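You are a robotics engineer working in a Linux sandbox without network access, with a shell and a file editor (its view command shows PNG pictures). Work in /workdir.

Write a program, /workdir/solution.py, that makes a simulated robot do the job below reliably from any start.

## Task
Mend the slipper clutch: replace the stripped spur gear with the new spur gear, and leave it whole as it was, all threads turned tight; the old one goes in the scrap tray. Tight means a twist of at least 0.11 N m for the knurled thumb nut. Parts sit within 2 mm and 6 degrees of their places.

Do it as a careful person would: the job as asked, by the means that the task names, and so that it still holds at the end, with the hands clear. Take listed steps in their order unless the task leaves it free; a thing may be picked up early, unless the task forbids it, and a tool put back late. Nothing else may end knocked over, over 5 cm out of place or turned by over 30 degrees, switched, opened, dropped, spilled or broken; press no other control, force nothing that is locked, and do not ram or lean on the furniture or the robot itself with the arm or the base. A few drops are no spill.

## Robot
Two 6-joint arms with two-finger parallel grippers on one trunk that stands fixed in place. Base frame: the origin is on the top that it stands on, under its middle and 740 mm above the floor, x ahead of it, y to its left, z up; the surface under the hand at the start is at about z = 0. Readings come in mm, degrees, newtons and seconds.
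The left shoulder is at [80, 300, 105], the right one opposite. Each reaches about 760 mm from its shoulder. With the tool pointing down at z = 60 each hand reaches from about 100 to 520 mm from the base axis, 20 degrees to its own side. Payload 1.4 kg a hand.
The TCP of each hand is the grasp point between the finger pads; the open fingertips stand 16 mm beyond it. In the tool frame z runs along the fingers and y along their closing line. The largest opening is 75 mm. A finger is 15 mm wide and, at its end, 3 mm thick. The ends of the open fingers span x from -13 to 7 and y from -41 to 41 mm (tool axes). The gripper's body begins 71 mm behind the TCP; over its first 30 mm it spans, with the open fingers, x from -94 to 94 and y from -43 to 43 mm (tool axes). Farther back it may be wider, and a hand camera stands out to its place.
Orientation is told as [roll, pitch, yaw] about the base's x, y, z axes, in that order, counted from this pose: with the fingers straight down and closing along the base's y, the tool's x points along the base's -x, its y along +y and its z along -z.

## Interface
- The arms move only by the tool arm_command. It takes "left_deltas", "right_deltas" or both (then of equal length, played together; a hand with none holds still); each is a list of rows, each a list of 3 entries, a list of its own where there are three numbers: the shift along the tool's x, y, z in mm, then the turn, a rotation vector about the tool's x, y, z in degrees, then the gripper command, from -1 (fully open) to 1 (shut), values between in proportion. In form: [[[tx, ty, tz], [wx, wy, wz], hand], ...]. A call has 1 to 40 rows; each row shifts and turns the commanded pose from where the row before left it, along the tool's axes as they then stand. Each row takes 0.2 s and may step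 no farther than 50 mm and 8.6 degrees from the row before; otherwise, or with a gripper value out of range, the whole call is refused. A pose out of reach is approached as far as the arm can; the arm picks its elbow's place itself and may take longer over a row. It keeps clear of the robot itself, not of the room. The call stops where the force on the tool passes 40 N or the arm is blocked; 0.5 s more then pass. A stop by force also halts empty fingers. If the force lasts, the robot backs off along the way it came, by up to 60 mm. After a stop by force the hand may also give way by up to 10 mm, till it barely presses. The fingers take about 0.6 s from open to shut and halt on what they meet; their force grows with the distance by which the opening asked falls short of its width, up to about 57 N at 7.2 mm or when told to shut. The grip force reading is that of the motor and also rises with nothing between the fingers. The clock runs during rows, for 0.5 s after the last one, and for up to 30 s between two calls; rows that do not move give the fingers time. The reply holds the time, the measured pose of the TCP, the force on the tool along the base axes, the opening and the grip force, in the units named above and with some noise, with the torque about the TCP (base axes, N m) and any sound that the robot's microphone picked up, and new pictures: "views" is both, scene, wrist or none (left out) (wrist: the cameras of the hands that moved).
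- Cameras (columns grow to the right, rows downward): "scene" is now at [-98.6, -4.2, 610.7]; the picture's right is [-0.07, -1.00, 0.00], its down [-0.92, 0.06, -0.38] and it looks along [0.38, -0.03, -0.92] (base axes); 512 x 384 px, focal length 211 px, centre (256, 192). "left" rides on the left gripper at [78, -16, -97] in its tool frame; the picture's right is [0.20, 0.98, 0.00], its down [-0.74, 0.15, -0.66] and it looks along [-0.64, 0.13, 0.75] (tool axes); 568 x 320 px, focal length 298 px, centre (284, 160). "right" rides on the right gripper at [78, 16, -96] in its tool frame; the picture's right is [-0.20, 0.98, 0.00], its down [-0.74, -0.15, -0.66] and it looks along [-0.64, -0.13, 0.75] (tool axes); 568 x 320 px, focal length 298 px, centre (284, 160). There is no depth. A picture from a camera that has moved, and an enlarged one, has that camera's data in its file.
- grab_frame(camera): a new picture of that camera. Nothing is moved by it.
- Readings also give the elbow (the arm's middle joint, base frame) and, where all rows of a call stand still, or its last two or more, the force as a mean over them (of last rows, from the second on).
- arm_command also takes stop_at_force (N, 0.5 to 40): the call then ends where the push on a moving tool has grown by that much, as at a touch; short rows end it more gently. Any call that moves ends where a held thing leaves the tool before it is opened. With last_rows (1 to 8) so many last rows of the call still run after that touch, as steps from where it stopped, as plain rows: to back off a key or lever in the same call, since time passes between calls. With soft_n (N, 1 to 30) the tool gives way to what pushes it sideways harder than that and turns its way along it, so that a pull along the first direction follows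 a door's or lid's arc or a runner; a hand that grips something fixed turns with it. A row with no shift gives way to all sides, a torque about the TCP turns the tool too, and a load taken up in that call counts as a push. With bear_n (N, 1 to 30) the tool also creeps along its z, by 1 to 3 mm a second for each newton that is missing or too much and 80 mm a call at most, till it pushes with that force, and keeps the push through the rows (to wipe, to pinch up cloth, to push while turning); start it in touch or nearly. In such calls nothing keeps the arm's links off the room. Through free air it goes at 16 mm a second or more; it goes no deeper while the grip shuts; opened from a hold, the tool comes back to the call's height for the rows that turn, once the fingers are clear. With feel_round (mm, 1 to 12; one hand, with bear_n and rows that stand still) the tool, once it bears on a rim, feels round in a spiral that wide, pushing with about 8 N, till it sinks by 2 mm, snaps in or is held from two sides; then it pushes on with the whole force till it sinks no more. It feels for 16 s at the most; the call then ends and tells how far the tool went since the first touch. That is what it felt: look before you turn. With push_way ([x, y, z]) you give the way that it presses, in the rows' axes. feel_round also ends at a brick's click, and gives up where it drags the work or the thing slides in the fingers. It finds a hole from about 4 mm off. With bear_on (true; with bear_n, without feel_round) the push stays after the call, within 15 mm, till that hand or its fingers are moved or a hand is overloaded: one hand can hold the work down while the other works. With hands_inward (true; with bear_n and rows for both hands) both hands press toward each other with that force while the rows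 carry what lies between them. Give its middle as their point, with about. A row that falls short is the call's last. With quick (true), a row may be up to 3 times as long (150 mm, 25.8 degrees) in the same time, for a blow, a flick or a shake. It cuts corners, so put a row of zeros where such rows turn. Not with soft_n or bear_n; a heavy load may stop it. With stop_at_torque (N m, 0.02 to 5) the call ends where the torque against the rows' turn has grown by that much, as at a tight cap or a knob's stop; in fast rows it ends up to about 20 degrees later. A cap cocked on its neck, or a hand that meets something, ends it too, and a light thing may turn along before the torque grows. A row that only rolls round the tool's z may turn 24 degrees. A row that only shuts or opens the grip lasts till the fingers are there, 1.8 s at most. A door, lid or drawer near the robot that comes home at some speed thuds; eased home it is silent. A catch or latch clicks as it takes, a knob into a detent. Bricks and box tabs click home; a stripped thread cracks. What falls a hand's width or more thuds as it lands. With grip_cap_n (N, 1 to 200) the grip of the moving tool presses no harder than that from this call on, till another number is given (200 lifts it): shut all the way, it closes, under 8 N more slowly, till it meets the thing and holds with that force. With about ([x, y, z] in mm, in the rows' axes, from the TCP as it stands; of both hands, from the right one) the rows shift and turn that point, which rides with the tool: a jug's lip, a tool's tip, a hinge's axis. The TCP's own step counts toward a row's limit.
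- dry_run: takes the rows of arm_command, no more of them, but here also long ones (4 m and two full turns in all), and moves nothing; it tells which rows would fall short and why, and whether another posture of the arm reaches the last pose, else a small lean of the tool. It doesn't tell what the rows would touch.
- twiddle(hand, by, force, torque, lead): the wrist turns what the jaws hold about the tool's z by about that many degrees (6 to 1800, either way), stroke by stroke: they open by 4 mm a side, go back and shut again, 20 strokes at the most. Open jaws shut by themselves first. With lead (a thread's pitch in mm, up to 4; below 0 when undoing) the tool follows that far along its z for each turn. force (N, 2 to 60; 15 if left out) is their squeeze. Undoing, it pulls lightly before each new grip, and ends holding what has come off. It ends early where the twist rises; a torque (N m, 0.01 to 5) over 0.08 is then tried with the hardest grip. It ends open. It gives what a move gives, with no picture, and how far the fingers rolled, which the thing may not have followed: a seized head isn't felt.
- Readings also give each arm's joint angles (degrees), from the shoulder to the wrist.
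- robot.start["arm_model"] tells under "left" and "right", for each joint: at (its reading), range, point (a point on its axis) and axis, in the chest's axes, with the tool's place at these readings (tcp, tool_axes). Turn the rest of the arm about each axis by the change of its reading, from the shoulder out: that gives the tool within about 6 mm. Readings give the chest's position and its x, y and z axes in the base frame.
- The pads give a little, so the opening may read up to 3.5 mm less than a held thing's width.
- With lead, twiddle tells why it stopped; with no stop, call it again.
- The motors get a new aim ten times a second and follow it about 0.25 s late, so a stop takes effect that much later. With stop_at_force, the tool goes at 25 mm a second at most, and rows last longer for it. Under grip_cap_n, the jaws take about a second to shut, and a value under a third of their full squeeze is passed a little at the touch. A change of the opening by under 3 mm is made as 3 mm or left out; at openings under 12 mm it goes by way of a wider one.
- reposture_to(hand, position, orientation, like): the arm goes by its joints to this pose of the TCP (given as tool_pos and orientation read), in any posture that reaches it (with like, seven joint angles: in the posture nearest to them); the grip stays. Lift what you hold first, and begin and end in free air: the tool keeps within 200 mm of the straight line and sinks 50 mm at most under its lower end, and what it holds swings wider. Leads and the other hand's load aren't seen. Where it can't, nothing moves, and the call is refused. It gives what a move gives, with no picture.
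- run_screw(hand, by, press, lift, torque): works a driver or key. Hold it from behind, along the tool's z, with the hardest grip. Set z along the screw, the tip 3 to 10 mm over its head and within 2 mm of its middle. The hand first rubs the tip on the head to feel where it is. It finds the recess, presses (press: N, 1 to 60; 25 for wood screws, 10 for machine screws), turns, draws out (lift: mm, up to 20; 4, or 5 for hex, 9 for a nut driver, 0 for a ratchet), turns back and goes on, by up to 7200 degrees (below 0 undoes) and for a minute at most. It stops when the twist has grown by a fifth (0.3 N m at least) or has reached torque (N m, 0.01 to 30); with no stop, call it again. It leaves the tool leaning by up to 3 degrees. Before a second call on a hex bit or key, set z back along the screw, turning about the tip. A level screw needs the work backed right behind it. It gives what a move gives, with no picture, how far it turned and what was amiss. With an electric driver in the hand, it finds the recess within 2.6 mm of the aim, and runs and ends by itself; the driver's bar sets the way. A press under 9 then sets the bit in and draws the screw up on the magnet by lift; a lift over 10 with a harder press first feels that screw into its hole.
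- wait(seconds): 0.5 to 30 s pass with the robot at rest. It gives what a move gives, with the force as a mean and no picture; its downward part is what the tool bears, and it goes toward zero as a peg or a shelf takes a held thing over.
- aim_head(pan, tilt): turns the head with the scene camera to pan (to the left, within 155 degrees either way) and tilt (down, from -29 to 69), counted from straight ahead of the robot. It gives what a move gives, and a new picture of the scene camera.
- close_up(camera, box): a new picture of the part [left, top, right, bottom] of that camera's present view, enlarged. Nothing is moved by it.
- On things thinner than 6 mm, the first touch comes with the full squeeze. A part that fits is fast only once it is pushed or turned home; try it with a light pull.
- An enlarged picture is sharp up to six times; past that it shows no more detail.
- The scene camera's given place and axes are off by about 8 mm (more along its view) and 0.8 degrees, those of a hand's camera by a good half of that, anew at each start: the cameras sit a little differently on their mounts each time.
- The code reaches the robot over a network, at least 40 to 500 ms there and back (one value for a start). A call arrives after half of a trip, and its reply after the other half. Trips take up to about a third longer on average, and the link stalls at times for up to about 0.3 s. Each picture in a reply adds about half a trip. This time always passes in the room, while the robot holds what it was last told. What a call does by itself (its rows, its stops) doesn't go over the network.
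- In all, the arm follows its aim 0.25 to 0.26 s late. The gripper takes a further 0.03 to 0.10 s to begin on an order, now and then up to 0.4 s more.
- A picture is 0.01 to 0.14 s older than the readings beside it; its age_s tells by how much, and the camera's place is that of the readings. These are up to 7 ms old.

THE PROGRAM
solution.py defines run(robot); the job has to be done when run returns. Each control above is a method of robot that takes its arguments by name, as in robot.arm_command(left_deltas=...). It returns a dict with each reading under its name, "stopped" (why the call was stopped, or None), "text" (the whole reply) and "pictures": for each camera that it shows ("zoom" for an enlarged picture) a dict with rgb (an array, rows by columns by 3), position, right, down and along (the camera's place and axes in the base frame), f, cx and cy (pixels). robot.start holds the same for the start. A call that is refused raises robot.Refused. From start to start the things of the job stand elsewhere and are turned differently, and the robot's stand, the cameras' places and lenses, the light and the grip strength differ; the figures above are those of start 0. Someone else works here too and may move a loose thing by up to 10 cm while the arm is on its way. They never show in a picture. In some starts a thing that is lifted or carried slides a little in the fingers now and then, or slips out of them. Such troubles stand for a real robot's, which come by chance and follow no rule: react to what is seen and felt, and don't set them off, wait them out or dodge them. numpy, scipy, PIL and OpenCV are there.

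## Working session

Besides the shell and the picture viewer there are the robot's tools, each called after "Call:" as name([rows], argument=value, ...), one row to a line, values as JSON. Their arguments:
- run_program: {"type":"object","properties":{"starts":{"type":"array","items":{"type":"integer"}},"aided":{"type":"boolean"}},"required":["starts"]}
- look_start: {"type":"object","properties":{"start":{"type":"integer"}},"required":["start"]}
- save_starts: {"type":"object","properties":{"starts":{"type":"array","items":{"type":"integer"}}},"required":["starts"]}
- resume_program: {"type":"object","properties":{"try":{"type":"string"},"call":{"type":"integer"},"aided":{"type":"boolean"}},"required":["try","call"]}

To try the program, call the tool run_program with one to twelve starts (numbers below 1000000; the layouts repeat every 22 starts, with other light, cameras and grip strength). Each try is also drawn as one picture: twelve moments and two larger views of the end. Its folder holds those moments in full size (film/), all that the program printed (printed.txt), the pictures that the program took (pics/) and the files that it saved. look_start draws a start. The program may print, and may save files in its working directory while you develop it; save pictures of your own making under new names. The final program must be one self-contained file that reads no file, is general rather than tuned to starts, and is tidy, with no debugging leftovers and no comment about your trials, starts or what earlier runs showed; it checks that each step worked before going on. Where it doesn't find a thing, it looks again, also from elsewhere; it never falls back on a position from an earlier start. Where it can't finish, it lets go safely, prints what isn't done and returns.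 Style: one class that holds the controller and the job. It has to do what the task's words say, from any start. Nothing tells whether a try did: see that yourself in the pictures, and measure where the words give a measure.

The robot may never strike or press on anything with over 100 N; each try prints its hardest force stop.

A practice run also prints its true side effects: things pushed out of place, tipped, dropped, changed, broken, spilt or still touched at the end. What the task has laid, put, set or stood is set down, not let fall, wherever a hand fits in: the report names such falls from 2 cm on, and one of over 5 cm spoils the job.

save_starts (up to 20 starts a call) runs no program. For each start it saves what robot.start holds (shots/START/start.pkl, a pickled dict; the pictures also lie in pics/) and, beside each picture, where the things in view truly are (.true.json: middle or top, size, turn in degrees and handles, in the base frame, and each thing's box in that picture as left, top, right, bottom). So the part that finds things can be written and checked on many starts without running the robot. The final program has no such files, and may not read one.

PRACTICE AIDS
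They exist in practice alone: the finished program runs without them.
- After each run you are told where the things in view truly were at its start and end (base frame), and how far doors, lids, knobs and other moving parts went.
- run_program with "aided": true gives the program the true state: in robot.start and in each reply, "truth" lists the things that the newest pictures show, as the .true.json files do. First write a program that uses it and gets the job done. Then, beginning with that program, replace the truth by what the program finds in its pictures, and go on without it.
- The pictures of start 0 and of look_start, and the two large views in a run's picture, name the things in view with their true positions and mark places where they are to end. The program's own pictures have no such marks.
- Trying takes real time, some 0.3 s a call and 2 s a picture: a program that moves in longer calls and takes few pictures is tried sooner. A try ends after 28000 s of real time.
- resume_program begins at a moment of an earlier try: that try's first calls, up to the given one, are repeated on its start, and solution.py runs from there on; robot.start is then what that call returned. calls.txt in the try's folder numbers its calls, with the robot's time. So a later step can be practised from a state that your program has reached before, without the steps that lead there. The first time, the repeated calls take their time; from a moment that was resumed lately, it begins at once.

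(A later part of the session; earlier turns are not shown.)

```bash
cd /workdir; ls; wc -l src/*.py; cat mk.sh; cat drop.py; cat full.py
```

```text
__pycache__
ba.py
chk.py
devwrap.py
dr.sh
drop.py
dv.py
fits.py
full.py
hist.py
kin.py
lay.py
lg.sh
lib0.py
log.txt
mk.sh
old
pics
probe1.py
runs
shots
show.py
solution.py
src
start0
t1.py
t10.py
t11.py
t12.py
t13.py
t14.py
t15.py
t16.py
t17.py
t18.py
t19.py
t2.py
t20.py
t21.py
t22.py
t23.py
t24.py
t25.py
t26.py
t27.py
t28.py
t29.py
t3.py
t4.py
t5.py
t6.py
t7.py
t8.py
t9.py
tmp
  137 src/a_geo.py
   44 src/b_arm.py
  213 src/c_vis.py
  112 src/d_shapes.py
 1111 src/e_ctl.py
 1617 total
#!/bin/bash
cat src/*.py devwrap.py > solution.py; cat >> solution.py; python3 -m py_compile solution.py
class _Stop(BaseException): pass
def run(robot):
    job = fresh(robot)
    rng = np.random.default_rng(int(abs(robot.start['right_tool_pos'][0] * 10 + robot.start['left_tool_pos'][2] * 1000) + abs(job.scene['f']) * 100))
    st = dict(armed=None, done=set(), since=None); out = []
    globals()['MOST_TROUBLES'] = 60
    go = ClutchMender.go
    def go_(self, *tools, **k):
        part = self.arm.held
        if part and st['armed'] == part.name and _sys._getframe(1).f_code.co_name in ('hover_over', 'travel') and len(tools) > 3:
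            st['armed'] = None; i = int(rng.integers(1, len(tools) - 1))
            go(self, *tools[:i], **k)
            log('DROP', part.name, 'step', i, len(tools), 'clutch frame', P6(inverse(self.on_shaft(0)) @ self.held_place())[:3]); st['since'] = _N[0]
            self.arm.grip = float(np.clip(1 - 2 * (self.arm.width + 10) / FULL_OPENING, -1, 1)); self.move(*tools[i:i + 2])
            self.arm.grip = 1.0; self.command([], rest=5)
            return go(self, *tools[i:], **k)
        return go(self, *tools, **k)
    ClutchMender.go = go_
    look = ClutchMender.look
    def look_(self, *a, **k):
        if st['since'] and _N[0] - st['since'] > LIMIT: raise _Stop()
        return look(self, *a, **k)
    ClutchMender.look = look_
    handle = ClutchMender.handle
    def handle_(self, arm, part, deliver):
        key = (part.name, deliver.__name__)
        if key not in st['done'] and rng.random() < CHANCE.get(part.name, 1): st['armed'] = part.name
        st['done'].add(key); self.troubles = []
        ok = handle(self, arm, part, deliver)
        if st['since']: out.append('%s:%s%d' % (part.name.split()[-1], '' if ok else 'FAIL', _N[0] - st['since']))
        st['since'] = st['armed'] = None
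        if not ok: raise _Stop()
        return ok
    ClutchMender.handle = handle_
    thread = ClutchMender.start_thread
    def thread_(self):
        if thread(self): out.append('threaded:%s' % (st['since'] and _N[0] - st['since'])); st['since'] = None; raise _Stop()
        return False
    ClutchMender.start_thread = thread_
    globals()['print'] = lambda *a, **k: __import__('builtins').print(*a, **k) if 'file' in k else log('PRINT', *a)
    try: job.mend()
    except _Stop: pass
    _sys.stdout.write(' '.join(out) + (' LOST' if st['since'] else '') + ' calls %d\n' % _N[0])
LIMIT = 330; CHANCE = {}
def run(robot):
    job = fresh(robot)
    job.mend(); print('calls', _N[0])
```

```bash
cd /workdir; cat src/a_geo.py src/b_arm.py
```

```text
"""Mend the slipper clutch: swap its stripped spur gear for the new one and rebuild it.

All lengths are in mm and all angles in degrees. Poses are 4 x 4 matrices. Things are found by
fitting the outlines of their known shapes to the pictures, and the errors of the arms and of the
camera mounts are learnt from the same pictures while the job goes on.
"""
from types import SimpleNamespace

import cv2
import numpy as np
from numpy.lib.stride_tricks import sliding_window_view
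from scipy.spatial.transform import Rotation

# ---------------------------------------------------------------------------------------------
# Poses
# ---------------------------------------------------------------------------------------------

POINTING_DOWN = np.diag([-1.0, 1.0, -1.0, 1.0])


def pose(position=(0, 0, 0), turn=(0, 0, 0)):
    """The pose with this position and rotation vector."""
    matrix = np.eye(4)
    matrix[:3, :3] = cv2.Rodrigues(np.radians(np.asarray(turn, float)))[0]
    matrix[:3, 3] = position
    return matrix


def inverse(matrix):
    result = np.eye(4)
    result[:3, :3] = matrix[:3, :3].T
    result[:3, 3] = -matrix[:3, :3].T @ matrix[:3, 3]
    return result


def carry(matrix, points):
    """Points of a pose's own frame, told in the frame that the pose is given in."""
    return np.asarray(points, float) @ matrix[:3, :3].T + matrix[:3, 3]


def turn_of(matrix):
    return Rotation.from_matrix(matrix[:3, :3]).as_rotvec(degrees=True)


def offset_of(start, end):
    """The shift and the turn that lead from one pose to another, in the first one's axes."""
    step = inverse(start) @ end
    return np.r_[step[:3, 3], turn_of(step)]


def between(start, end, share):
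    offset = offset_of(start, end) * share
    return start @ pose(offset[:3], offset[3:])


def nearest_on(line, target):
    """The pose nearest to the target on a line through poses."""
    poses = (between(start, end, share) for start, end in zip(line, line[1:]) for share in np.linspace(0, 1, 11))
    return min(poses, key=lambda step: norm(offset_of(step, target)))


def raised(matrix, by):
    return pose((0, 0, by)) @ matrix


def variances(*spreads):
    return np.diag(np.square(np.array(spreads, float)))


def upright(position, yaw=0.0):
    return pose(position, (0, 0, yaw))


def yaw_of(matrix):
    """Heading of an upright thing, or of a tool that points down."""
    return np.degrees(np.arctan2(-matrix[0, 1], matrix[1, 1]))


def tool_pose(position, yaw, lean=0.0):
    """The tool pointing down; with a lean, the fingers point away from the hand's camera."""
    return upright(position, yaw) @ POINTING_DOWN @ pose(turn=(0, -lean, 0))


def wrap(angle):
    return (angle + 180.0) % 360.0 - 180.0


def bearing(vector):
    return np.degrees(np.arctan2(vector[1], vector[0]))


def heading(angle):
    return np.array([np.cos(np.radians(angle)), np.sin(np.radians(angle))])


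def norm(vector):
    return float(np.linalg.norm(vector))


def apart(first, second):
    """The level distance between two poses."""
    return norm(first[:2, 3] - second[:2, 3])


def ring(radius, centre=(0, 0), count=48):
    angles = np.linspace(0, 2 * np.pi, count, endpoint=False)
    return np.c_[np.cos(angles), np.sin(angles)] * radius + centre


def rounded(centres, radius):
    """Outline of a convex shape whose corners are arcs round these centres."""
    return hull_of(np.vstack([ring(radius, centre, 36) for centre in centres]))


def oblong(half_x, half_y, radius):
    corners = [(i * (half_x - radius), j * (half_y - radius)) for i in (-1, 1) for j in (-1, 1)]
    return rounded(corners, radius)


def hull_order(points):
    return cv2.convexHull(points.astype(np.float32), returnPoints=False)[:, 0]


def hull_of(points):
    return points[hull_order(points)]


def prism(outline, bottom, top):
    return np.vstack([np.c_[outline, np.full(len(outline), z)] for z in (bottom, top)])


def outside_by(polygon, points):
    """How far points lie outside a convex polygon that is in the order of hull_of."""
    sides = np.roll(polygon, -1, 0) - polygon
    normals = np.c_[sides[:, 1], -sides[:, 0]] / (np.hypot(*sides.T)[:, None] + 1e-9)
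    return (points @ normals.T - (polygon * normals).sum(1)).max(-1)


# ---------------------------------------------------------------------------------------------
# Arm kinematics
# ---------------------------------------------------------------------------------------------

MOVING_JOINTS = [0, 1, 3, 4, 5, 6]


def read_chain(model, chest):
    """The arm's six moving joints, in the base frame."""
    axes = np.array(model["axis"])[MOVING_JOINTS] @ chest[:3, :3].T
    tool = pose(model["tcp"])
    tool[:3, :3] = Rotation.from_matrix(np.array(model["tool_axes"]).T).as_matrix()
    return {"at": np.array(model["at"])[MOVING_JOINTS],
            "range": np.array(model["range"])[MOVING_JOINTS],
            "axes": axes / np.linalg.norm(axes, axis=1, keepdims=True),
            "points": carry(chest, np.array(model["point"])[MOVING_JOINTS]),
            "tool": chest @ tool}


def forward(chain, joints):
    """The tool's pose, and each joint's axis and a point on it, at these joint angles."""
    motion, axes, points = np.eye(4), [], []
    for axis, point, change in zip(chain["axes"], chain["points"], joints - chain["at"]):
        axes.append(motion[:3, :3] @ axis)
        points.append(carry(motion, point))
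        step = pose(turn=axis * change)
        step[:3, 3] = point - step[:3, :3] @ point
        motion = motion @ step
    return motion @ chain["tool"], np.array(axes), np.array(points)


def backward(chain, target, joints):
    """Joint angles for a tool pose, sought from the given ones; None where there are none."""
    for _ in range(40):
        tool, axes, points = forward(chain, joints)
        error = np.r_[target[:3, 3] - tool[:3, 3], 3.5 * turn_of(target @ inverse(tool))]
        if norm(error) < 0.02:
            return joints
        slopes = np.vstack([np.radians(np.cross(axes, tool[:3, 3] - points)).T, 3.5 * axes.T])
        step = np.linalg.solve(slopes.T @ slopes + 1e-3 * np.eye(6), slopes.T @ error)
        joints = joints + step * min(1.0, 20 / np.abs(step).max())
    return None
```

```bash
cd /workdir; cat src/c_vis.py src/d_shapes.py
```

```text
# ---------------------------------------------------------------------------------------------
# Fitting shapes to pictures
# ---------------------------------------------------------------------------------------------

EDGE_VARIANCE = 1.5     # square pixels


def make_view(picture):
    """A picture with its camera's pose and its lens."""
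    camera = pose(picture["position"])
    camera[:3, :3] = Rotation.from_matrix(np.c_[picture["right"], picture["down"], picture["along"]]).as_matrix()
    rgb = cv2.GaussianBlur(picture["rgb"].astype(np.float32), (0, 0), 0.7) + 6.0
    return {"camera": camera, "f": picture["f"], "rgb": rgb, "hidden": [],
            "centre": np.array([picture["cx"], picture["cy"]]) - 0.5}


def channel_of(rgb, name):
    """A measure of colour whose steps hardly depend on the strength of the light."""
    red, green, blue = rgb[..., 0], rgb[..., 1], rgb[..., 2]
    if name == "blue":
        return (blue - red) / (blue + red)
    if name == "grey":
        return -np.abs(blue - red) / (blue + red)
    if name == "black":
        return -channel_of(rgb, "light") - 3 * np.maximum(channel_of(rgb, "blue") - 0.08, 0)
    if name == "gold":
        return (green - blue) / (green + blue)
    if name == "red":
        return (red - green) / (red + green)
    return np.log(red + green + blue) / 2


def project(view, points):
    local = carry(inverse(view["camera"]), points)
    return view["centre"] + view["f"] * local[..., :2] / np.maximum(local[..., 2:], 1.0)


def in_picture(view, pixels, border=0):
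    height, width = view["rgb"].shape[:2]
    return (pixels > border).all(-1) & (pixels < (width - 1 - border, height - 1 - border)).all(-1)


def sight(view, pixels, height):
    """Where the rays through these pixels meet the level plane at this height."""
    flat = (np.asarray(pixels, float) - view["centre"]) / view["f"]
    rays = np.concatenate([flat, np.ones_like(flat[..., :1])], -1) @ view["camera"][:3, :3].T
    origin = view["camera"][:3, 3]
    return origin + rays * (height - origin[2]) / np.minimum(rays[..., 2:], -1e-3)


def sample(image, pixels):
    flat = pixels.reshape(len(pixels), -1, 2).astype(np.float32)
    values = cv2.remap(image, flat, None, cv2.INTER_LINEAR, borderMode=cv2.BORDER_REPLICATE)
    return values.reshape(pixels.shape[:-1] + image.shape[2:])


def solid(points, hides=True, **steps):
    """A convex body. Across its outline, one of the named channels is higher inside by its step."""
    return {"points": points, "steps": steps, "hides": hides}


def points_of(shape):
    return np.vstack([body["points"] for body in shape])


def outline_marks(view, shape, place, spacing):
    """Marks along the visible outlines of a shape, whose solids are listed from back to front."""
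    in_front, marks = list(view["hidden"]), []
    for body in reversed(shape):
        pixels = project(view, carry(place, body["points"]))
        order = hull_order(pixels)
        polygon, corners = pixels[order], body["points"][order]
        if body["steps"]:
            sides = np.roll(polygon, -1, 0) - polygon
            lengths = np.hypot(*sides.T) + 1e-9
            ends = np.cumsum(lengths)
            along = np.arange(0.5, ends[-1], max(min(spacing, ends[-1] / 24), ends[-1] / 600))
            side = np.searchsorted(ends, along)
            share = (1 - (ends[side] - along) / lengths[side])[:, None]
            points = corners[side] * (1 - share) + np.roll(corners, -1, 0)[side] * share
            normals = np.c_[sides[side, 1], -sides[side, 0]] / lengths[side, None]
            at = project(view, carry(place, points))
            seen = in_picture(view, at, 4)
            for cover in in_front:
                seen &= outside_by(cover, at) > 4
            if seen.any():
                marks.append((body, points[seen], at[seen], normals[seen]))
        if body["hides"]:
            in_front.append(polygon)
    return marks


def edges_of(view, body, at, normals, reach):
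    """Offsets along the normals to the nearest edges that look like this body's, with their trust.

    An edge is chosen by the body's own channels and then placed by its whole change of colour.
    """
    blur, margin = 1.0 + reach / 12, 9
    steps = np.arange(-reach - margin, reach + margin + 1)
    tangents = normals[:, ::-1] * (1, -1)
    grid = (at[:, None, None] + normals[:, None, None] * steps[None, :, None, None]
            + tangents[:, None, None] * np.arange(-2, 3)[None, None, :, None])
    colours = sample(view["rgb"], grid).mean(2)
    taps = np.arange(1 - margin, margin)
    kernel = -taps * np.exp(-taps ** 2 / (2.0 * blur ** 2))
    kernel /= kernel[taps < 0].sum()
    strength = np.max([sliding_window_view(channel_of(colours, name), len(taps), axis=1) @ kernel / step
                       for name, step in body["steps"].items()], 0)
    before, here, after = strength[:, :-2], strength[:, 1:-1], strength[:, 2:]
    merit = np.sqrt(np.clip(here, 0, 3)) * (1 - 0.4 * (steps[margin:-margin] / reach) ** 2)
    merit *= (here >= before) & (here > after)
    rows, best = np.arange(len(at)), merit.argmax(1)
    trust = np.clip(2 * here[rows, best] - 0.6, 0, 1) * (merit[rows, best] > 0)
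    near = colours[rows[:, None], best[:, None] + margin + np.arange(-5, 6)]
    change = np.einsum("nkc,nc->nk", near, near[:, :3].mean(1) - near[:, -3:].mean(1))
    fall = change[:, 1:-3] - change[:, 3:-1]
    peak = fall[:, 1:-1].argmax(1) + 1
    left, top, right = (fall[rows, peak + k] for k in (-1, 0, 1))
    fine = np.clip((left - right) / (2 * np.minimum(left - 2 * top + right, -1e-6)), -0.5, 0.5)
    return best - reach + peak - 3 + fine, trust


def best_shift(view, marks, reach):
    """The shift in the picture that lays most marks on edges of the right kind, and their number."""
    stride = max(1, reach // 12)
    steps = np.arange(-reach, reach + 1, stride)
    shifts = np.stack(np.meshgrid(steps, steps), -1).reshape(-1, 2)
    gap = 1.5 * stride
    score = np.zeros(len(shifts))
    for body, _, at, normals in marks:
        inner, outer = ((at + side * gap * normals)[:, None] + shifts for side in (-1, 1))
        strengths = []
        for name, step in body["steps"].items():
            if (name, stride) not in view:
                view[name, stride] = channel_of(cv2.GaussianBlur(view["rgb"], (0, 0), gap / 2.5), name)
            strengths.append((sample(view[name, stride], inner) - sample(view[name, stride], outer)) / step)
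        score += np.clip(np.max(strengths, 0), -0.5, 1.0).sum(0)
    return shifts[np.argmax(score)].astype(float), score.max()


def scale_at(view, point):
    """Pixels to the mm."""
    return view["f"] / norm(view["camera"][:3, 3] - point)


def likely_places(view, shape, guesses, search):
    """Slide a shape up to search mm from each guess. Gives distinct places, the likeliest first."""
    found, places = [], []
    for guess in guesses:
        middle = carry(guess, points_of(shape).mean(0))
        marks = outline_marks(view, shape, guess, 9)
        count = sum(len(mark[1]) for mark in marks)
        if count >= 12:
            shift, score = best_shift(view, marks, int(search * scale_at(view, middle)) + 1)
            slid = sight(view, project(view, middle) + shift, middle[2]) - middle
            found.append((score / (count + 12), pose(slid) @ guess))
    for score, place in sorted(found, key=lambda entry: -entry[0]):
        if score > 0.3 and all(apart(place, other) > search for other in places):
            places.append(place)
    return places


def edge_offsets(view, marks, reach):
    found = [edges_of(view, body, at, normals, reach) for body, _, at, normals in marks]
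    return np.concatenate([f[0] for f in found]), np.concatenate([f[1] for f in found])


def edge_slopes(view, marks, place):
    """How each mark moves along its normal as the shape shifts and turns in its own axes."""
    points = np.vstack([mark[1] for mark in marks])
    normals = np.vstack([mark[3] for mark in marks])
    seen_from = inverse(view["camera"]) @ place
    local = carry(seen_from, points)
    pull = np.c_[normals, -(normals * local[:, :2]).sum(1) / local[:, 2]] * view["f"] / local[:, 2:]
    pull = pull @ seen_from[:3, :3]
    return np.c_[pull, np.radians(np.cross(points, pull))]


def fit_shape(view, shape, guess, spread, search, rough):
    """The pose of a shape that best fits a view, starting from a guess.

    spread is the covariance of the guess (three shifts and three turns in the shape's axes),
    search how many mm off it may appear, and rough how many mm nearer or farther it may seem than
    it is. Gives the pose, the share of the outline that was confirmed and the information matrix
    of the measurement.
    """
    middle = points_of(shape).mean(0)
    ray = np.r_[middle - (inverse(guess) @ view["camera"])[:3, 3], 0, 0, 0]
    seeming = np.outer(ray, ray) * (rough / norm(ray)) ** 2
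    place, prior = guess, np.linalg.inv(spread + seeming)
    sweep = int(search * scale_at(view, carry(guess, middle)))
    for reach in [None] * (sweep > 8) + [14, 14] * (sweep > 60) + [8, 8, 5, 3, 3]:
        marks = outline_marks(view, shape, place, 6 if reach else 9)
        if sum(len(mark[1]) for mark in marks) < 12:
            return guess, 0.0, np.zeros((6, 6))
        slopes = edge_slopes(view, marks, place)
        if reach:
            offsets, trust = edge_offsets(view, marks, reach)
        else:
            offsets = np.vstack([mark[3] for mark in marks]) @ best_shift(view, marks, sweep)[0]
            trust = np.ones(len(offsets))
        change = np.zeros(6)
        for _ in range(8):
            misses = offsets - slopes @ change
            weights = (trust / (1 + (misses / (0.3 * reach)) ** 2) ** 2 if reach else trust) / EDGE_VARIANCE
            information = slopes.T @ (slopes * weights[:, None])
            pull = slopes.T @ (weights * offsets) - prior @ offset_of(guess, place)
            change = np.linalg.solve(information + prior, pull)
        place = place @ pose(change[:3], change[3:])
    change = spread @ prior @ offset_of(guess, place)
    share = float(np.mean((trust > 0.2) & (np.abs(misses) < 1.6)))
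    return guess @ pose(change[:3], change[3:]), share, np.linalg.solve(np.eye(6) + information @ seeming, information)


# ---------------------------------------------------------------------------------------------
# The things' shapes. A part's origin is the middle of its underside, on its bore's axis.
# ---------------------------------------------------------------------------------------------

def disc(radius, bottom, top, centre=(0, 0)):
    return prism(ring(radius, centre), bottom, top)


def box(xs, ys, zs):
    return np.array([(x, y, z) for x in xs for y in ys for z in zs], float)


def egg(radius, nose_radius, nose_at):
    return hull_of(np.vstack([ring(radius), ring(nose_radius, (nose_at, 0))]))


def moved(shape, place):
    return [dict(body, points=carry(place, body["points"])) for body in shape]


def finger_shape(width):
    """Both fingers in the tool's frame: first their tips, then their upper parts."""
    tip = [(6, 0, 15.7), (6, 2.86, 15.7), (-4.64, 0, 15.7), (-4.64, 2.86, 15.7),
           (7.31, 2.16, 13.02), (7.31, 0, 13.02), (-17.3, 0, 1.32)]
    middle = [(7.17, 7.25, -12.26), (7.17, 0.41, -12.26), (-27.47, 0.41, -12.26)]
    root = [(8.33, 24.3, -55), (8.33, 2.68, -55), (-63.71, 2.68, -55)]
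    return [solid((np.array(points) + (0, width / 2, 0)) * (1, side, 1), **steps)
            for points, steps in ((tip + middle, {"light": -0.25}), (middle + root, {}))
            for side in (-1, 1)]


def hand_points(width):
    """Points that fill the fingers, the gripper's body, its camera and the wrist."""
    bodies = [body["points"] for body in finger_shape(width)]
    bodies += [box((-94, 12), (-43, 43), (-101, -71)), box((62, 94), (-32, 32), (-112, -80)),
               box((-80, -8), (-36, 36), (-220, -101))]
    return np.vstack([(points[:, None] * share + points * (1 - share)).reshape(-1, 3)
                      for points in bodies for share in np.linspace(0.1, 0.5, 5)])


def gear_shape(pad_step):
    """A spur gear is known by the friction pad on its face, for its teeth blur its outline."""
    return [solid(disc(21.5, 0, 8)), solid(disc(16.53, 8.2, 8.2), hides=False, blue=pad_step),
            solid(disc(8.85, 8.2, 8.2), hides=False, blue=-pad_step)]


def plate_shape(radius, **steps):
    return [solid(disc(17, 0, 3)), solid(disc(radius, 3.1, 3.2), blue=0.1, grey=0.15, **steps), solid(disc(8.4, 5, 12))]


def make_thing(name, shape, period=0, rough=0.0, seated=None, least_share=0.5, **handling):
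    """period is the turn after which it looks the same (0 if it is round), rough how many mm its
    distance may be misjudged by its outline, seated its shape as it shows on the shaft, and
    least_share how much of its outline has to be seen."""
    extent = np.ptp(points_of(shape), axis=0)
    return SimpleNamespace(name=name, shape=shape, seated=seated or shape, toppled=[],
                           size=extent[:2].max(), length=extent[0], height=extent[2],
                           period=period, rough=rough, least_share=least_share, **handling)


def on_its_side(part, shape, least_share, flank=0):
    """A part as it lies on its flank at this bearing: its top toward x, its origin where it is gripped."""
    shape = moved(shape, pose(turn=(0, 90, 0)) @ pose(turn=(0, 0, -flank)))
    low, high = points_of(shape).min(0), points_of(shape).max(0)
    origin = np.array([max((low[0] + high[0]) / 2, high[0] - 16), (low[1] + high[1]) / 2, low[2]])
    return make_thing(part.name, moved(shape, pose(-origin)), period=part.period or 180, rough=part.rough,
                      least_share=least_share, width=high[1] - low[1], tips=0.4 * part.tips)


def postures_of(thing):
    """The forms in which a thing may lie at a place, each with the turns to try it at."""
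    turns = [(thing, turn) for turn in range(0, max(thing.period, 1), 30 if thing.toppled else 180)]
    turns += [(form, turn) for form in thing.toppled for turn in range(-60, 120, 30)]
    return [(form, upright((0, 0, 0), turn)) for form, turn in turns]


MOTOR_PLATE = rounded([(x, side * y) for x, y in ((-20, 12), (8, 20), (40, 10)) for side in (-1, 1)], 13)
CLUTCH = make_thing("clutch", [solid(prism(oblong(85, 62.2, 2), 0, 5.1), blue=0.3),
                               solid(disc(25, 8, 59, (-43, 22))),
                               solid(disc(15, 4, 60, (29, 0))),
                               solid(prism(MOTOR_PLATE, 60.4, 62.8), blue=0.25),
                               solid(disc(7.2, 71.2, 71.2, (-42.4, 22.2)), light=0.2),
                               solid(prism(egg(23.8, 9.1, 29.3), 62.8, 65.3), blue=-0.3),
                               solid(disc(7.5, 65, 81, (29.3, 0)))], period=360)
HOOD = prism(egg(27.2, 12.8, 29), 0, 56.7)
COILS = solid(disc(6.1, 1.6, 12.2), gold=0.2)
TRAY = make_thing("scrap tray", [solid(prism(oblong(65, 50, 12), 0, 25), red=0.25)], period=180, rough=5)

# The parts: their width in the grip, the height of their underside on the shaft, that of the
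# fingertips above it, and how far the hand may be turned from the clutch's length beside them.
COVER = make_thing("gear cover", [solid(HOOD, grey=0.08, light=-0.15)], period=360, rough=1,
                   width=53, seat=62.8, tips=14, leeway=0)
NUT = make_thing("thumb nut", [solid(np.vstack([disc(9.86, 0.6, 9.3), disc(9, 0, 10)]), red=0.25)], rough=1,
                 width=20, seat=105.8, tips=2.5, leeway=90)
SPRING = make_thing("spring", [COILS], seated=[COILS, solid(disc(2.6, 14, 22.5))], rough=5,
                    width=13, seat=92, tips=3, leeway=90)
PLATE = make_thing("slipper plate", plate_shape(17.1), seated=plate_shape(17.22, light=-0.1), rough=2,
                   width=16.5, seat=80, tips=7, leeway=90)
OLD_GEAR = make_thing("stripped gear", gear_shape(0.15), rough=2, width=43, seat=72, tips=2.5, leeway=30)
NEW_GEAR = make_thing("new gear", gear_shape(-0.15), rough=2, width=43, seat=72, tips=1.5, leeway=30)
PARTS = [COVER, NUT, SPRING, PLATE, OLD_GEAR, NEW_GEAR]
COVER.toppled = [on_its_side(COVER, [solid(HOOD, black=0.2)], 0.5, flank) for flank in (-60, 60, 180)]
NUT.toppled = [on_its_side(NUT, NUT.shape, 0.5)]
SPRING.toppled = [on_its_side(SPRING, [solid(disc(6.05, 0.8, 13.2), gold=0.2)], 0.3)]

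GRIPPER_BODY = prism(oblong(94, 43, 10), -101, -71)
SHAFT_TOP = 114.5
THREAD_START = 111.3    # height of the nut's underside where the threads meet
PITCH = 0.8
TRAY_FLOOR = 5.0
```

```bash
cd /workdir; sed -n 1,480p src/e_ctl.py
```

```text
# ---------------------------------------------------------------------------------------------
# The controller and the job
# ---------------------------------------------------------------------------------------------

TIP_AHEAD = 15.7        # of the TCP
FULL_OPENING = 75.0
GRIP_FORCE = 40
HARDEST_GRIP = 200
TRAVEL_HEIGHT = 134.0   # of the lowest point of the hand and its load
STROKE = 200            # of the wrist on the nut
TIGHT_TWIST = 0.22      # N m: twice what is asked, and less than the fingers can give
HEAD_POSES = [(0, 62), (-30, 55), (30, 55)]
SIDES = [0, -25, 25, -50, 50, -75, 75, -95, 95]     # yaws of the hand, from the arm's own plane
LEANS = [0, 8, 16, 24, 32]
TIPPING_LEANS = [37, 26, 15]
MOST_REPEATS = 3        # of the same trouble with the same part
MOST_TROUBLES = 20
EASY_REACH = 400
MAST_ROOM = 60          # between the gripper's body and the axis of the head's mast

# An arm's errors: joint offsets, joint slack, camera mount, and two landmarks' poses.
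OFFSETS, SLACK, MOUNT = slice(0, 6), slice(6, 12), slice(12, 18)
LANDMARKS = {"clutch": slice(18, 24), "thing": slice(24, 30)}
SLACK_SPREAD = np.array([0.15, 0.08, 0.08, 0.25, 0.15, 0.15])
FIT_FLOOR = variances(0.08, 0.08, 0.15, 0.05, 0.05, 0.05)

CELL = 5.0
TABLE = np.stack(np.meshgrid(np.arange(-200, 700, CELL), np.arange(-700, 700, CELL), 0, indexing="ij"), -1)[:, :, 0]


class ClutchMender:
    """A step that fails raises RuntimeError; it is then tried again from what is seen."""

    def __init__(self, robot):
        self.robot = robot
        self.arms = [self.make_arm(name) for name in ("left", "right")]
        self.arm = self.fitter = self.arms[0]
        self.reply = robot.start
        self.scene = make_view(robot.start["pictures"]["scene"])
        self.bare, self.mapped = np.zeros((2, *TABLE.shape[:2]), bool)
        self.clutch_in_scene = None
        self.places = {}        # of the loose things, in the clutch's frame
        self.stack = [OLD_GEAR, PLATE, SPRING, NUT, COVER]
        self.proud = 0.0        # how far the stack's top part stands above its seat
        self.mistaken = []      # places where a part only seemed to lie
        self.troubles = []

    # ----- Arms and their readings -----

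    def make_arm(self, name):
        """All that is known of an arm: its kinematics, its camera, its errors and what it holds."""
        start = self.robot.start
        chest = pose(start["chest position"])
        chest[:3, :3] = np.array(start["chest axes"]).T
        chain = read_chain(start["arm_model"][name], chest)
        arm = SimpleNamespace(name=name, chain=chain, base=chain["points"][0][:2], grip=-1.0,
                              errors=np.zeros(12), landmarks={}, held=None, in_hand=None, held_width=0.0,
                              spread=np.zeros((30, 30)), last_look=chain["at"],
                              blocked=[], at_start=True, at_work=False, knows_mount=False, knows_clutch=False)
        self.note_readings(arm, start)
        arm.aim = arm.read
        arm.lens = make_view(start["pictures"][name])
        arm.given_mount = inverse(arm.read) @ arm.lens["camera"]
        arm.mount = arm.given_mount
        arm.spread[:18, :18] = variances(*[2.0] * 6, *SLACK_SPREAD, 5, 5, 5, 0.4, 0.4, 0.4)
        return arm

    @staticmethod
    def note_readings(arm, reply):
        arm.read = pose(reply[arm.name + "_tool_pos"])
        arm.read[:3, :3] = Rotation.from_euler("xyz", reply[arm.name + "_orientation"], degrees=True).as_matrix()
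        arm.read = arm.read @ POINTING_DOWN
        arm.joints = np.array(reply[arm.name + "_joint angles"])[MOVING_JOINTS]
        ClutchMender.refine_joints(arm)
        arm.width = reply[arm.name + "_gripper_width"]
        arm.push, arm.twist = reply[arm.name + "_ft_force"][2], reply[arm.name + "_ft_torque"][2]

    @staticmethod
    def refine_joints(arm):
        """The tool's pose is read more finely than the joints are."""
        joints = backward(arm.chain, arm.read, arm.joints)
        if joints is not None:
            arm.joints = joints

    def joint_errors(self):
        return self.arm.errors[OFFSETS] + self.arm.errors[SLACK]

    def tool(self):
        """Where the tool truly is."""
        return forward(self.arm.chain, self.arm.joints + self.joint_errors())[0]

    def outward(self, place):
        return bearing(place[:2, 3] - self.arm.base)

    def distance(self, place, arm=None):
        return norm(place[:2, 3] - (arm or self.arm).base)

    def joints_for(self, tool):
        """The joint readings that put the tool truly there, whether in their range or not."""
        out, sense = self.outward(tool), np.sign(self.arm.chain["axes"][0, 2])
        usual = np.array([sense * out, 10, 100, 60, 90, sense * wrap(out - yaw_of(tool))])
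        joints = backward(self.arm.chain, tool, usual)
        return None if joints is None else joints - self.joint_errors()

    def reaches(self, tool):
        joints, (low, high) = self.joints_for(tool), self.arm.chain["range"].T
        return joints is not None and (joints > low + 1.5).all() and (joints < high - 1.5).all()

    def leant_to_reach(self, tool):
        """The same pose, with the fingers leant outward as far as the wrist's range demands."""
        axis = np.r_[heading(self.outward(tool) - 90), 0]
        for lean in range(0, 62, 2):
            leant = pose(turn=lean * axis) @ tool
            leant[:3, 3] = tool[:3, 3]
            if self.reaches(leant):
                return leant
        return tool

    # ----- Moving -----

    def reading_for(self, tool):
        joints = self.joints_for(tool)
        if joints is None:
            raise RuntimeError("a place is out of reach")
        return forward(self.arm.chain, joints)[0]

    def rows_through(self, aims):
        steps = zip([self.arm.aim, *aims], aims)
        return [[*offset_of(start, end).reshape(2, 3).tolist(), self.arm.grip] for start, end in steps]

    def command(self, aims, pace=30.0, rest=0, **options):
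        """Lead the commanded pose through these poses. Tells whether the call was stopped."""
        arm, steps = self.arm, []
        for start, end in zip([arm.aim, *aims], aims):
            offset = offset_of(start, end)
            count = int(max(norm(offset[:3]) / pace, norm(offset[3:]) / 8.4)) + 1
            steps += [between(start, end, (step + 1) / count) for step in range(count)]
        steps += [[arm.aim, *steps][-1]] * rest
        for first in range(0, len(steps), 40):
            line = steps[first:first + 40]
            self.reply = self.robot.arm_command(**{arm.name + "_deltas": self.rows_through(line)}, **options)
            self.note_readings(arm, self.reply)
            stopped = bool(self.reply["stopped"]) or "out of reach" in self.reply["text"]
            if "on the row's line" in self.reply["text"]:
                arm.aim = nearest_on([arm.aim, *line], arm.read)
            else:
                arm.aim = arm.read if stopped else line[-1]
            self.check_grip()
            if stopped:
                return True
        return False

    def move(self, *tools, **options):
        """Move the tool truly through these poses. Tells whether it was stopped."""
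        return self.command([self.reading_for(tool) for tool in tools], **options)

    def go(self, *tools, **options):
        """Move along a way that ought to be free."""
        if self.move(*tools, **options):
            raise RuntimeError("the arm was stopped on its way")

    def allow_for_lag(self):
        """The soft joints rest a little off their aim; count further moves more from where they are."""
        self.arm.aim = between(self.arm.aim, self.arm.read, 0.6)

    def settle(self, tool):
        """Bring the free tool just to this pose."""
        for _ in range(3):
            miss = offset_of(self.tool(), tool)
            if norm(miss[:3] * (1, 1, 0.7)) < 0.6 and norm(miss[3:5]) < 0.8:
                return
            self.allow_for_lag()
            self.move(tool)

    def lower(self, tool, past=0.0, within=2.5, pace=3):
        """Feel the way down to this pose, or a little past it. Tells whether it came within so much.

        The joints' friction can feel like a touch, so an early touch is tried with more force.
        """
        for force, allowed in ((5, 1.5), (9, within), (14, within), (14, within)):
            touched = self.move(raised(tool, -past), pace=pace, stop_at_force=force)
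            if self.tool()[2, 3] < tool[2, 3] + allowed:
                return True
            if not touched:
                self.allow_for_lag()
        return False

    def descend(self, tool, within=2.5):
        """Come down along a way that ought to be free, but may not be."""
        if not self.lower(tool, within=within, pace=5):
            self.arm.blocked.append(tool)
            raise RuntimeError("the hand met something on its way down")

    def hanging(self, tool):
        """How far the fingertips or the held part hang below the TCP."""
        points = [(0, 0, TIP_AHEAD)]
        if self.arm.held:
            points += list(carry(self.arm.in_hand, points_of(self.arm.held.shape)))
        return tool[2, 3] - carry(tool, points)[:, 2].min()

    def route(self, target, radius):
        """Go up, draw in to this radius, swing round the base, reach out and come down."""
        start = self.tool()
        height = TRAVEL_HEIGHT + max(self.hanging(start), self.hanging(target))
        ends = [(self.outward(tool), wrap(yaw_of(tool) - self.outward(tool))) for tool in (start, target)]
        swing = [tool_pose((*(self.arm.base + radius * heading(out)), height), out + side)
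                 for out, side in np.linspace(*ends, int(np.ptp(ends, axis=0).max() / 15) + 2)]
        above = [raised(tool, max(0.0, height - tool[2, 3])) for tool in (start, target)]
        path = [start, above[0], *swing, above[1], target]
        return [self.leant_to_reach(between(a, b, share)) for a, b in zip(path, path[1:])
                for share in np.linspace(0, 1, int(norm(offset_of(a, b) * (1, 1, 1, 2, 2, 2)) / 28) + 2)[1:]
                if norm(offset_of(a, b)) > 1]

    @staticmethod
    def mast_room(tool):
        return min(MAST_ROOM + 15, outside_by(hull_of(carry(tool, GRIPPER_BODY)[:, :2]), np.zeros(2)))

    def others_than(self, thing):
        """The loose parts besides this thing."""
        return [part for part in PARTS if part.name != thing.name and part.name in self.places]

    def hand_room(self, tool, thing):
        """How far the hand stays from the clutch and from the loose parts besides this thing."""
        bodies = moved(self.assembly().shape[1:] + [solid(disc(3, 0, SHAFT_TOP))], self.origin())
        for other in self.others_than(thing):
            bodies += moved(other.shape[:1], self.place_of(other)) if other is not self.arm.held else []
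        hand = carry(tool, hand_points(self.arm.width))
        return min(np.maximum(outside_by(hull_of(body["points"][:, :2]), hand[:, :2]),
                              hand[:, 2] - body["points"][:, 2].max()).min() for body in bodies)

    def plan(self, target, further=()):
        """A way to this pose that is clear of the robot itself, as are the further poses; or None."""
        nearer = min(self.distance(self.tool()), self.distance(target))
        room = min(MAST_ROOM, self.mast_room(self.tool()), self.mast_room(target)) - 8
        for radius in (nearer if apart(self.tool(), target) < 80 else np.clip(nearer, 150, 230), 150, 120):
            try:
                path = self.route(target, radius)
                aims = [self.reading_for(step) for step in path[::-(len(path) // 30 + 1)][::-1] + [target, *further]]
            except RuntimeError:
                continue
            if radius == 120 or all(self.mast_room(step) > room for step in path):
                trial = self.robot.dry_run(**{self.arm.name + "_deltas": self.rows_through(aims)})
                if "every row is in reach" in trial["text"]:
                    return path
        return None

    def travel(self, target):
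        path = self.plan(target)
        if path is None:
            raise RuntimeError("there is no clear way for the arm")
        self.go(*path)

    def hover_over(self, tools, hover):
        """Go to so far above the first of these poses that the hand can come down to, if possible
        with room to spare. Gives the pose's index, or None."""
        for spare, room in ((18, MAST_ROOM + 10), (18, MAST_ROOM), (0, MAST_ROOM), (0, MAST_ROOM / 2)):
            for index, tool in enumerate(tools):
                if self.mast_room(tool) > room and self.reaches(tool):
                    further = [raised(tool, up) @ pose((out, 0, 0)) for up in (hover, 0) for out in (-spare, spare)]
                    path = self.plan(raised(tool, hover), further)
                    if path is not None:
                        self.go(*path)
                        return index
        return None

    def rise(self):
        """Go straight up to the height for travelling."""
        tool = self.tool()
        missing = TRAVEL_HEIGHT + self.hanging(tool) - tool[2, 3]
        if missing > 2:
            heights = np.linspace(0, missing, int(missing / 20) + 2)[1:]
            self.go(*[self.leant_to_reach(raised(tool, up)) for up in heights])

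    def swing_to(self, out):
        """Draw the hand in, high and close to the arm's base, and swing it round to this bearing."""
        if self.arm.at_start:
            self.leave_start()
        now = self.outward(self.tool())
        tucked = [tool_pose((*(self.arm.base + 150 * heading(angle)), 220), angle, 28)
                  for angle in np.linspace(now, out, int(abs(out - now) / 8) + 2)]
        if self.arm.at_work:
            self.travel(tucked[0])
        self.go(*tucked)

    def leave_start(self):
        """Make the hand slim and back it out sideways, as it may begin behind something."""
        self.arm.at_start = False
        self.open_to(15)
        self.go(pose((-60, 50 * np.sign(self.arm.base[1]), 0)) @ self.tool())

    def stow(self):
        self.swing_to(0)
        self.arm.at_work = False

    # ----- Gripping -----

    def open_to(self, width):
        self.arm.held = None
        self.arm.grip = float(np.clip(1 - 2 * width / FULL_OPENING, -1, 1))
        self.command([], rest=4)

    def open_for(self, width):
        """Set the opening where the fingers are clear of everything."""
        self.rise()
        self.open_to(width)

    def close_on(self, part, place, force=GRIP_FORCE):
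        arm = self.arm
        arm.grip = 1.0
        self.command([], rest=6, grip_cap_n=force)
        if not min(part.width, part.length) - 4 < arm.width < part.width + 2.5:
            raise RuntimeError("the fingers missed the " + part.name)
        arm.held, arm.in_hand, arm.held_width = part, inverse(self.tool()) @ place, arm.width

    def check_grip(self):
        part = self.arm.held
        if part and self.arm.width < self.arm.held_width - 4:
            self.note_place(part, upright((*self.held_place()[:2, 3], 0)))
            self.arm.held = None
            raise RuntimeError("the %s slipped out of the fingers" % part.name)

    def held_place(self):
        return self.tool() @ self.arm.in_hand

    def holding_at(self, position, yaw):
        """The pose, with this yaw, in which the tool holds its part upright at this position."""
        tool = inverse(self.arm.in_hand)
        return upright(position, yaw - yaw_of(tool)) @ tool

    @staticmethod
    def grip_on(part, place, yaw, lean=0):
        tips = carry(place, (0, 0, part.tips + abs(lean) / 10))
        return tool_pose(tips, yaw, lean) @ pose((0, 0, -TIP_AHEAD))

    # ----- Looking -----

    def lens_of(self, camera):
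        return self.scene if camera == "scene" else dict(self.arm.lens, camera=self.tool() @ self.arm.mount)

    def look(self, camera, points, margin, masked=()):
        """An enlarged picture of these points, from the "scene" camera or the one on the "hand"."""
        lens = self.lens_of(camera)
        pixels, border = project(lens, points), margin * scale_at(lens, points.mean(0))
        size = np.array(lens["rgb"].shape[1::-1], float)
        low, high = np.clip(pixels.min(0) - border, 0, size), np.clip(pixels.max(0) + border, 0, size)
        extent = size * np.clip(((high - low) / size).max(), 0.2, 1.0)
        corner = np.clip((low + high - extent) / 2, 0, size - extent)
        window = [int(round(value)) for value in (*corner, *(corner + extent))]
        reply = self.robot.close_up(camera=camera if camera == "scene" else self.arm.name, box=window)
        view = make_view(reply["pictures"]["zoom"])
        if camera == "hand":
            self.place_view(view)
        view["hidden"] += [hull_of(project(view, body["points"])) for body in masked]
        return view

    def place_view(self, view):
        """Give a hand's view the camera's true place, and mask what the hand and its load hide."""
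        arm = self.arm
        arm.read = view["camera"] @ inverse(arm.given_mount)
        self.refine_joints(arm)
        kept = np.exp(-np.abs(arm.joints - arm.last_look) / 8.0)
        arm.last_look = arm.joints
        arm.errors[SLACK] *= kept
        arm.spread[SLACK] *= kept[:, None]
        arm.spread[:, SLACK] *= kept
        arm.spread[SLACK, SLACK] += np.diag((1 - kept ** 2) * SLACK_SPREAD ** 2)
        view["camera"] = self.tool() @ arm.mount
        in_front = finger_shape(arm.width) + (moved(arm.held.shape, arm.in_hand) if arm.held else [])
        view["hidden"] = [hull_of(project(view, body["points"])) for body in moved(in_front, self.tool())]

    def learn(self, view, thing, expected, slopes, search, slot):
        """Fit a thing where it is expected, and correct the errors that explain the difference.

        If it fits badly, the shift in this slot of the errors is doubted and it is fitted again.
        """
        arm, lever, doubt = self.arm, np.eye(6), np.zeros(30)
        lever[:3, 3:] = np.radians(np.cross(points_of(thing.shape).mean(0), np.eye(3))).T
        doubt[slot][:2] = (search / 2) ** 2
        fits = []
        for prior in (arm.spread, arm.spread + np.diag(doubt)):
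            spread = slopes @ prior @ slopes.T + lever @ FIT_FLOOR @ lever.T
            fits.append((*fit_shape(view, thing.shape, expected, spread, search, thing.rough), prior, spread))
            if fits[0][1] > 0.8:
                break
        place, share, information, prior, spread = fits[fits[-1][1] > fits[0][1] + 0.1]
        if share < thing.least_share:
            return False
        gain = prior @ slopes.T
        change = gain @ np.linalg.solve(spread, offset_of(expected, place))
        arm.spread = prior - gain @ np.linalg.solve(np.eye(6) + information @ spread, information) @ gain.T
        arm.errors += change[:12]
        arm.mount = arm.mount @ pose(*change[MOUNT].reshape(2, 3))
        for name, landmark in arm.landmarks.items():
            arm.landmarks[name] = landmark @ pose(*change[LANDMARKS[name]].reshape(2, 3))
        return True

    @staticmethod
    def apparent_motion(place, axes, points):
        """How a thing seems to move, in its own axes, as the camera turns about these axes."""
        axes, points = axes @ place[:3, :3], carry(inverse(place), points)
        return -np.vstack([np.radians(np.cross(points, axes)).T, axes.T])

    def mount_slopes(self, view, place):
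        slopes, camera = np.zeros((6, 30)), view["camera"]
        slopes[:3, 12:15] = -place[:3, :3].T @ camera[:3, :3]
        slopes[:, 15:18] = self.apparent_motion(place, camera[:3, :3].T, np.tile(camera[:3, 3], (3, 1)))
        return slopes

    def sight_fingers(self):
        """Learn the camera's mount from a picture of the open fingers."""
        fingers = make_thing("fingers", finger_shape(self.arm.width), least_share=0.6)
        view = self.look("hand", carry(self.tool(), points_of(fingers.shape[:2])), 12)
        view.update(camera=self.arm.mount, hidden=[])
        self.arm.knows_mount |= self.learn(view, fingers, np.eye(4), self.mount_slopes(view, np.eye(4)), 12, MOUNT)

    def set_landmark(self, name, place, *spreads):
        arm, slot = self.arm, LANDMARKS[name]
        arm.landmarks[name] = place
        arm.spread[slot], arm.spread[:, slot] = 0, 0
        arm.spread[slot, slot] = variances(*spreads)

    def sight_landmark(self, name, thing, search):
        """Learn the arm's errors and a landmark's place from a picture of it."""
        arm = self.arm
        expected = arm.landmarks[name]
        view = self.look("hand", carry(expected, points_of(thing.shape)), 4 + search)
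        slopes = self.mount_slopes(view, expected)
        _, axes, points = forward(arm.chain, arm.joints + self.joint_errors())
        slopes[:, OFFSETS] = slopes[:, SLACK] = self.apparent_motion(expected, axes, points)
        slopes[:, LANDMARKS[name]] = np.eye(6)
        return self.learn(view, thing, expected, slopes, search, LANDMARKS[name])

    def assembly(self):
        """The clutch with the parts that are on it."""
        parts = [body for part in self.stack
                 for body in moved(part.seated, pose((0, 0, part.seat + self.proud * (part is self.stack[-1]))))]
        return make_thing(CLUTCH.name, CLUTCH.shape + parts, CLUTCH.period)

    def sight_clutch(self, search=4):
        return self.sight_landmark("clutch", self.assembly(), search)

    def sight_held(self):
        """See how the held part lies in the fingers, where it may have slid."""
        arm, part = self.arm, self.arm.held
        view = self.look("hand", carry(self.held_place(), points_of(part.shape)), 8)
        view.update(camera=arm.mount, hidden=view["hidden"][:4])
        spread = variances(1, 1, 1, 2, 2, 2 if part.period else 0.01)
        fits = [fit_shape(view, part.shape, arm.in_hand, doubt ** 2 * spread, 2 * doubt, part.rough)
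                for doubt in (1, 4)]
        place, share, _ = fits[fits[1][1] > fits[0][1] + 0.1]
        if share > 0.4:
            arm.in_hand = place

    def sight_on_shaft(self, part, height):
        """A part's pose in the clutch's frame, if it is seen on the shaft at about this height."""
        expected = self.on_shaft(height)
        view = self.look("hand", carry(expected, points_of(part.shape)), 10)
        place, share, _ = fit_shape(view, part.seated, expected,
                                    variances(0.4, 0.4, 4, 0.4, 0.4, 2 if part.period else 0.01), 6, part.rough)
        return inverse(self.on_shaft(0)) @ place if share > 0.4 else None

    # ----- Finding things -----

    def origin(self, camera="hand"):
        """The clutch's pose as this camera has it. The cameras agree only relative to it."""
        return self.clutch_in_scene if camera == "scene" else self.arm.landmarks["clutch"]

    def place_of(self, thing, camera="hand"):
        return self.origin(camera) @ self.places[thing.name]

    def note_place(self, thing, place, camera="hand"):
        self.places[thing.name] = inverse(self.origin(camera)) @ place

    def map_table(self, pan=0, tilt=62):
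        """Note where the scene camera sees bare table. What the arms hide stays as it was."""
        self.scene = make_view(self.robot.aim_head(pan=pan, tilt=tilt)["pictures"]["scene"])
        pixels = project(self.scene, TABLE)
        colours, hidden = sample(self.scene["rgb"], pixels), ~in_picture(self.scene, pixels)
```

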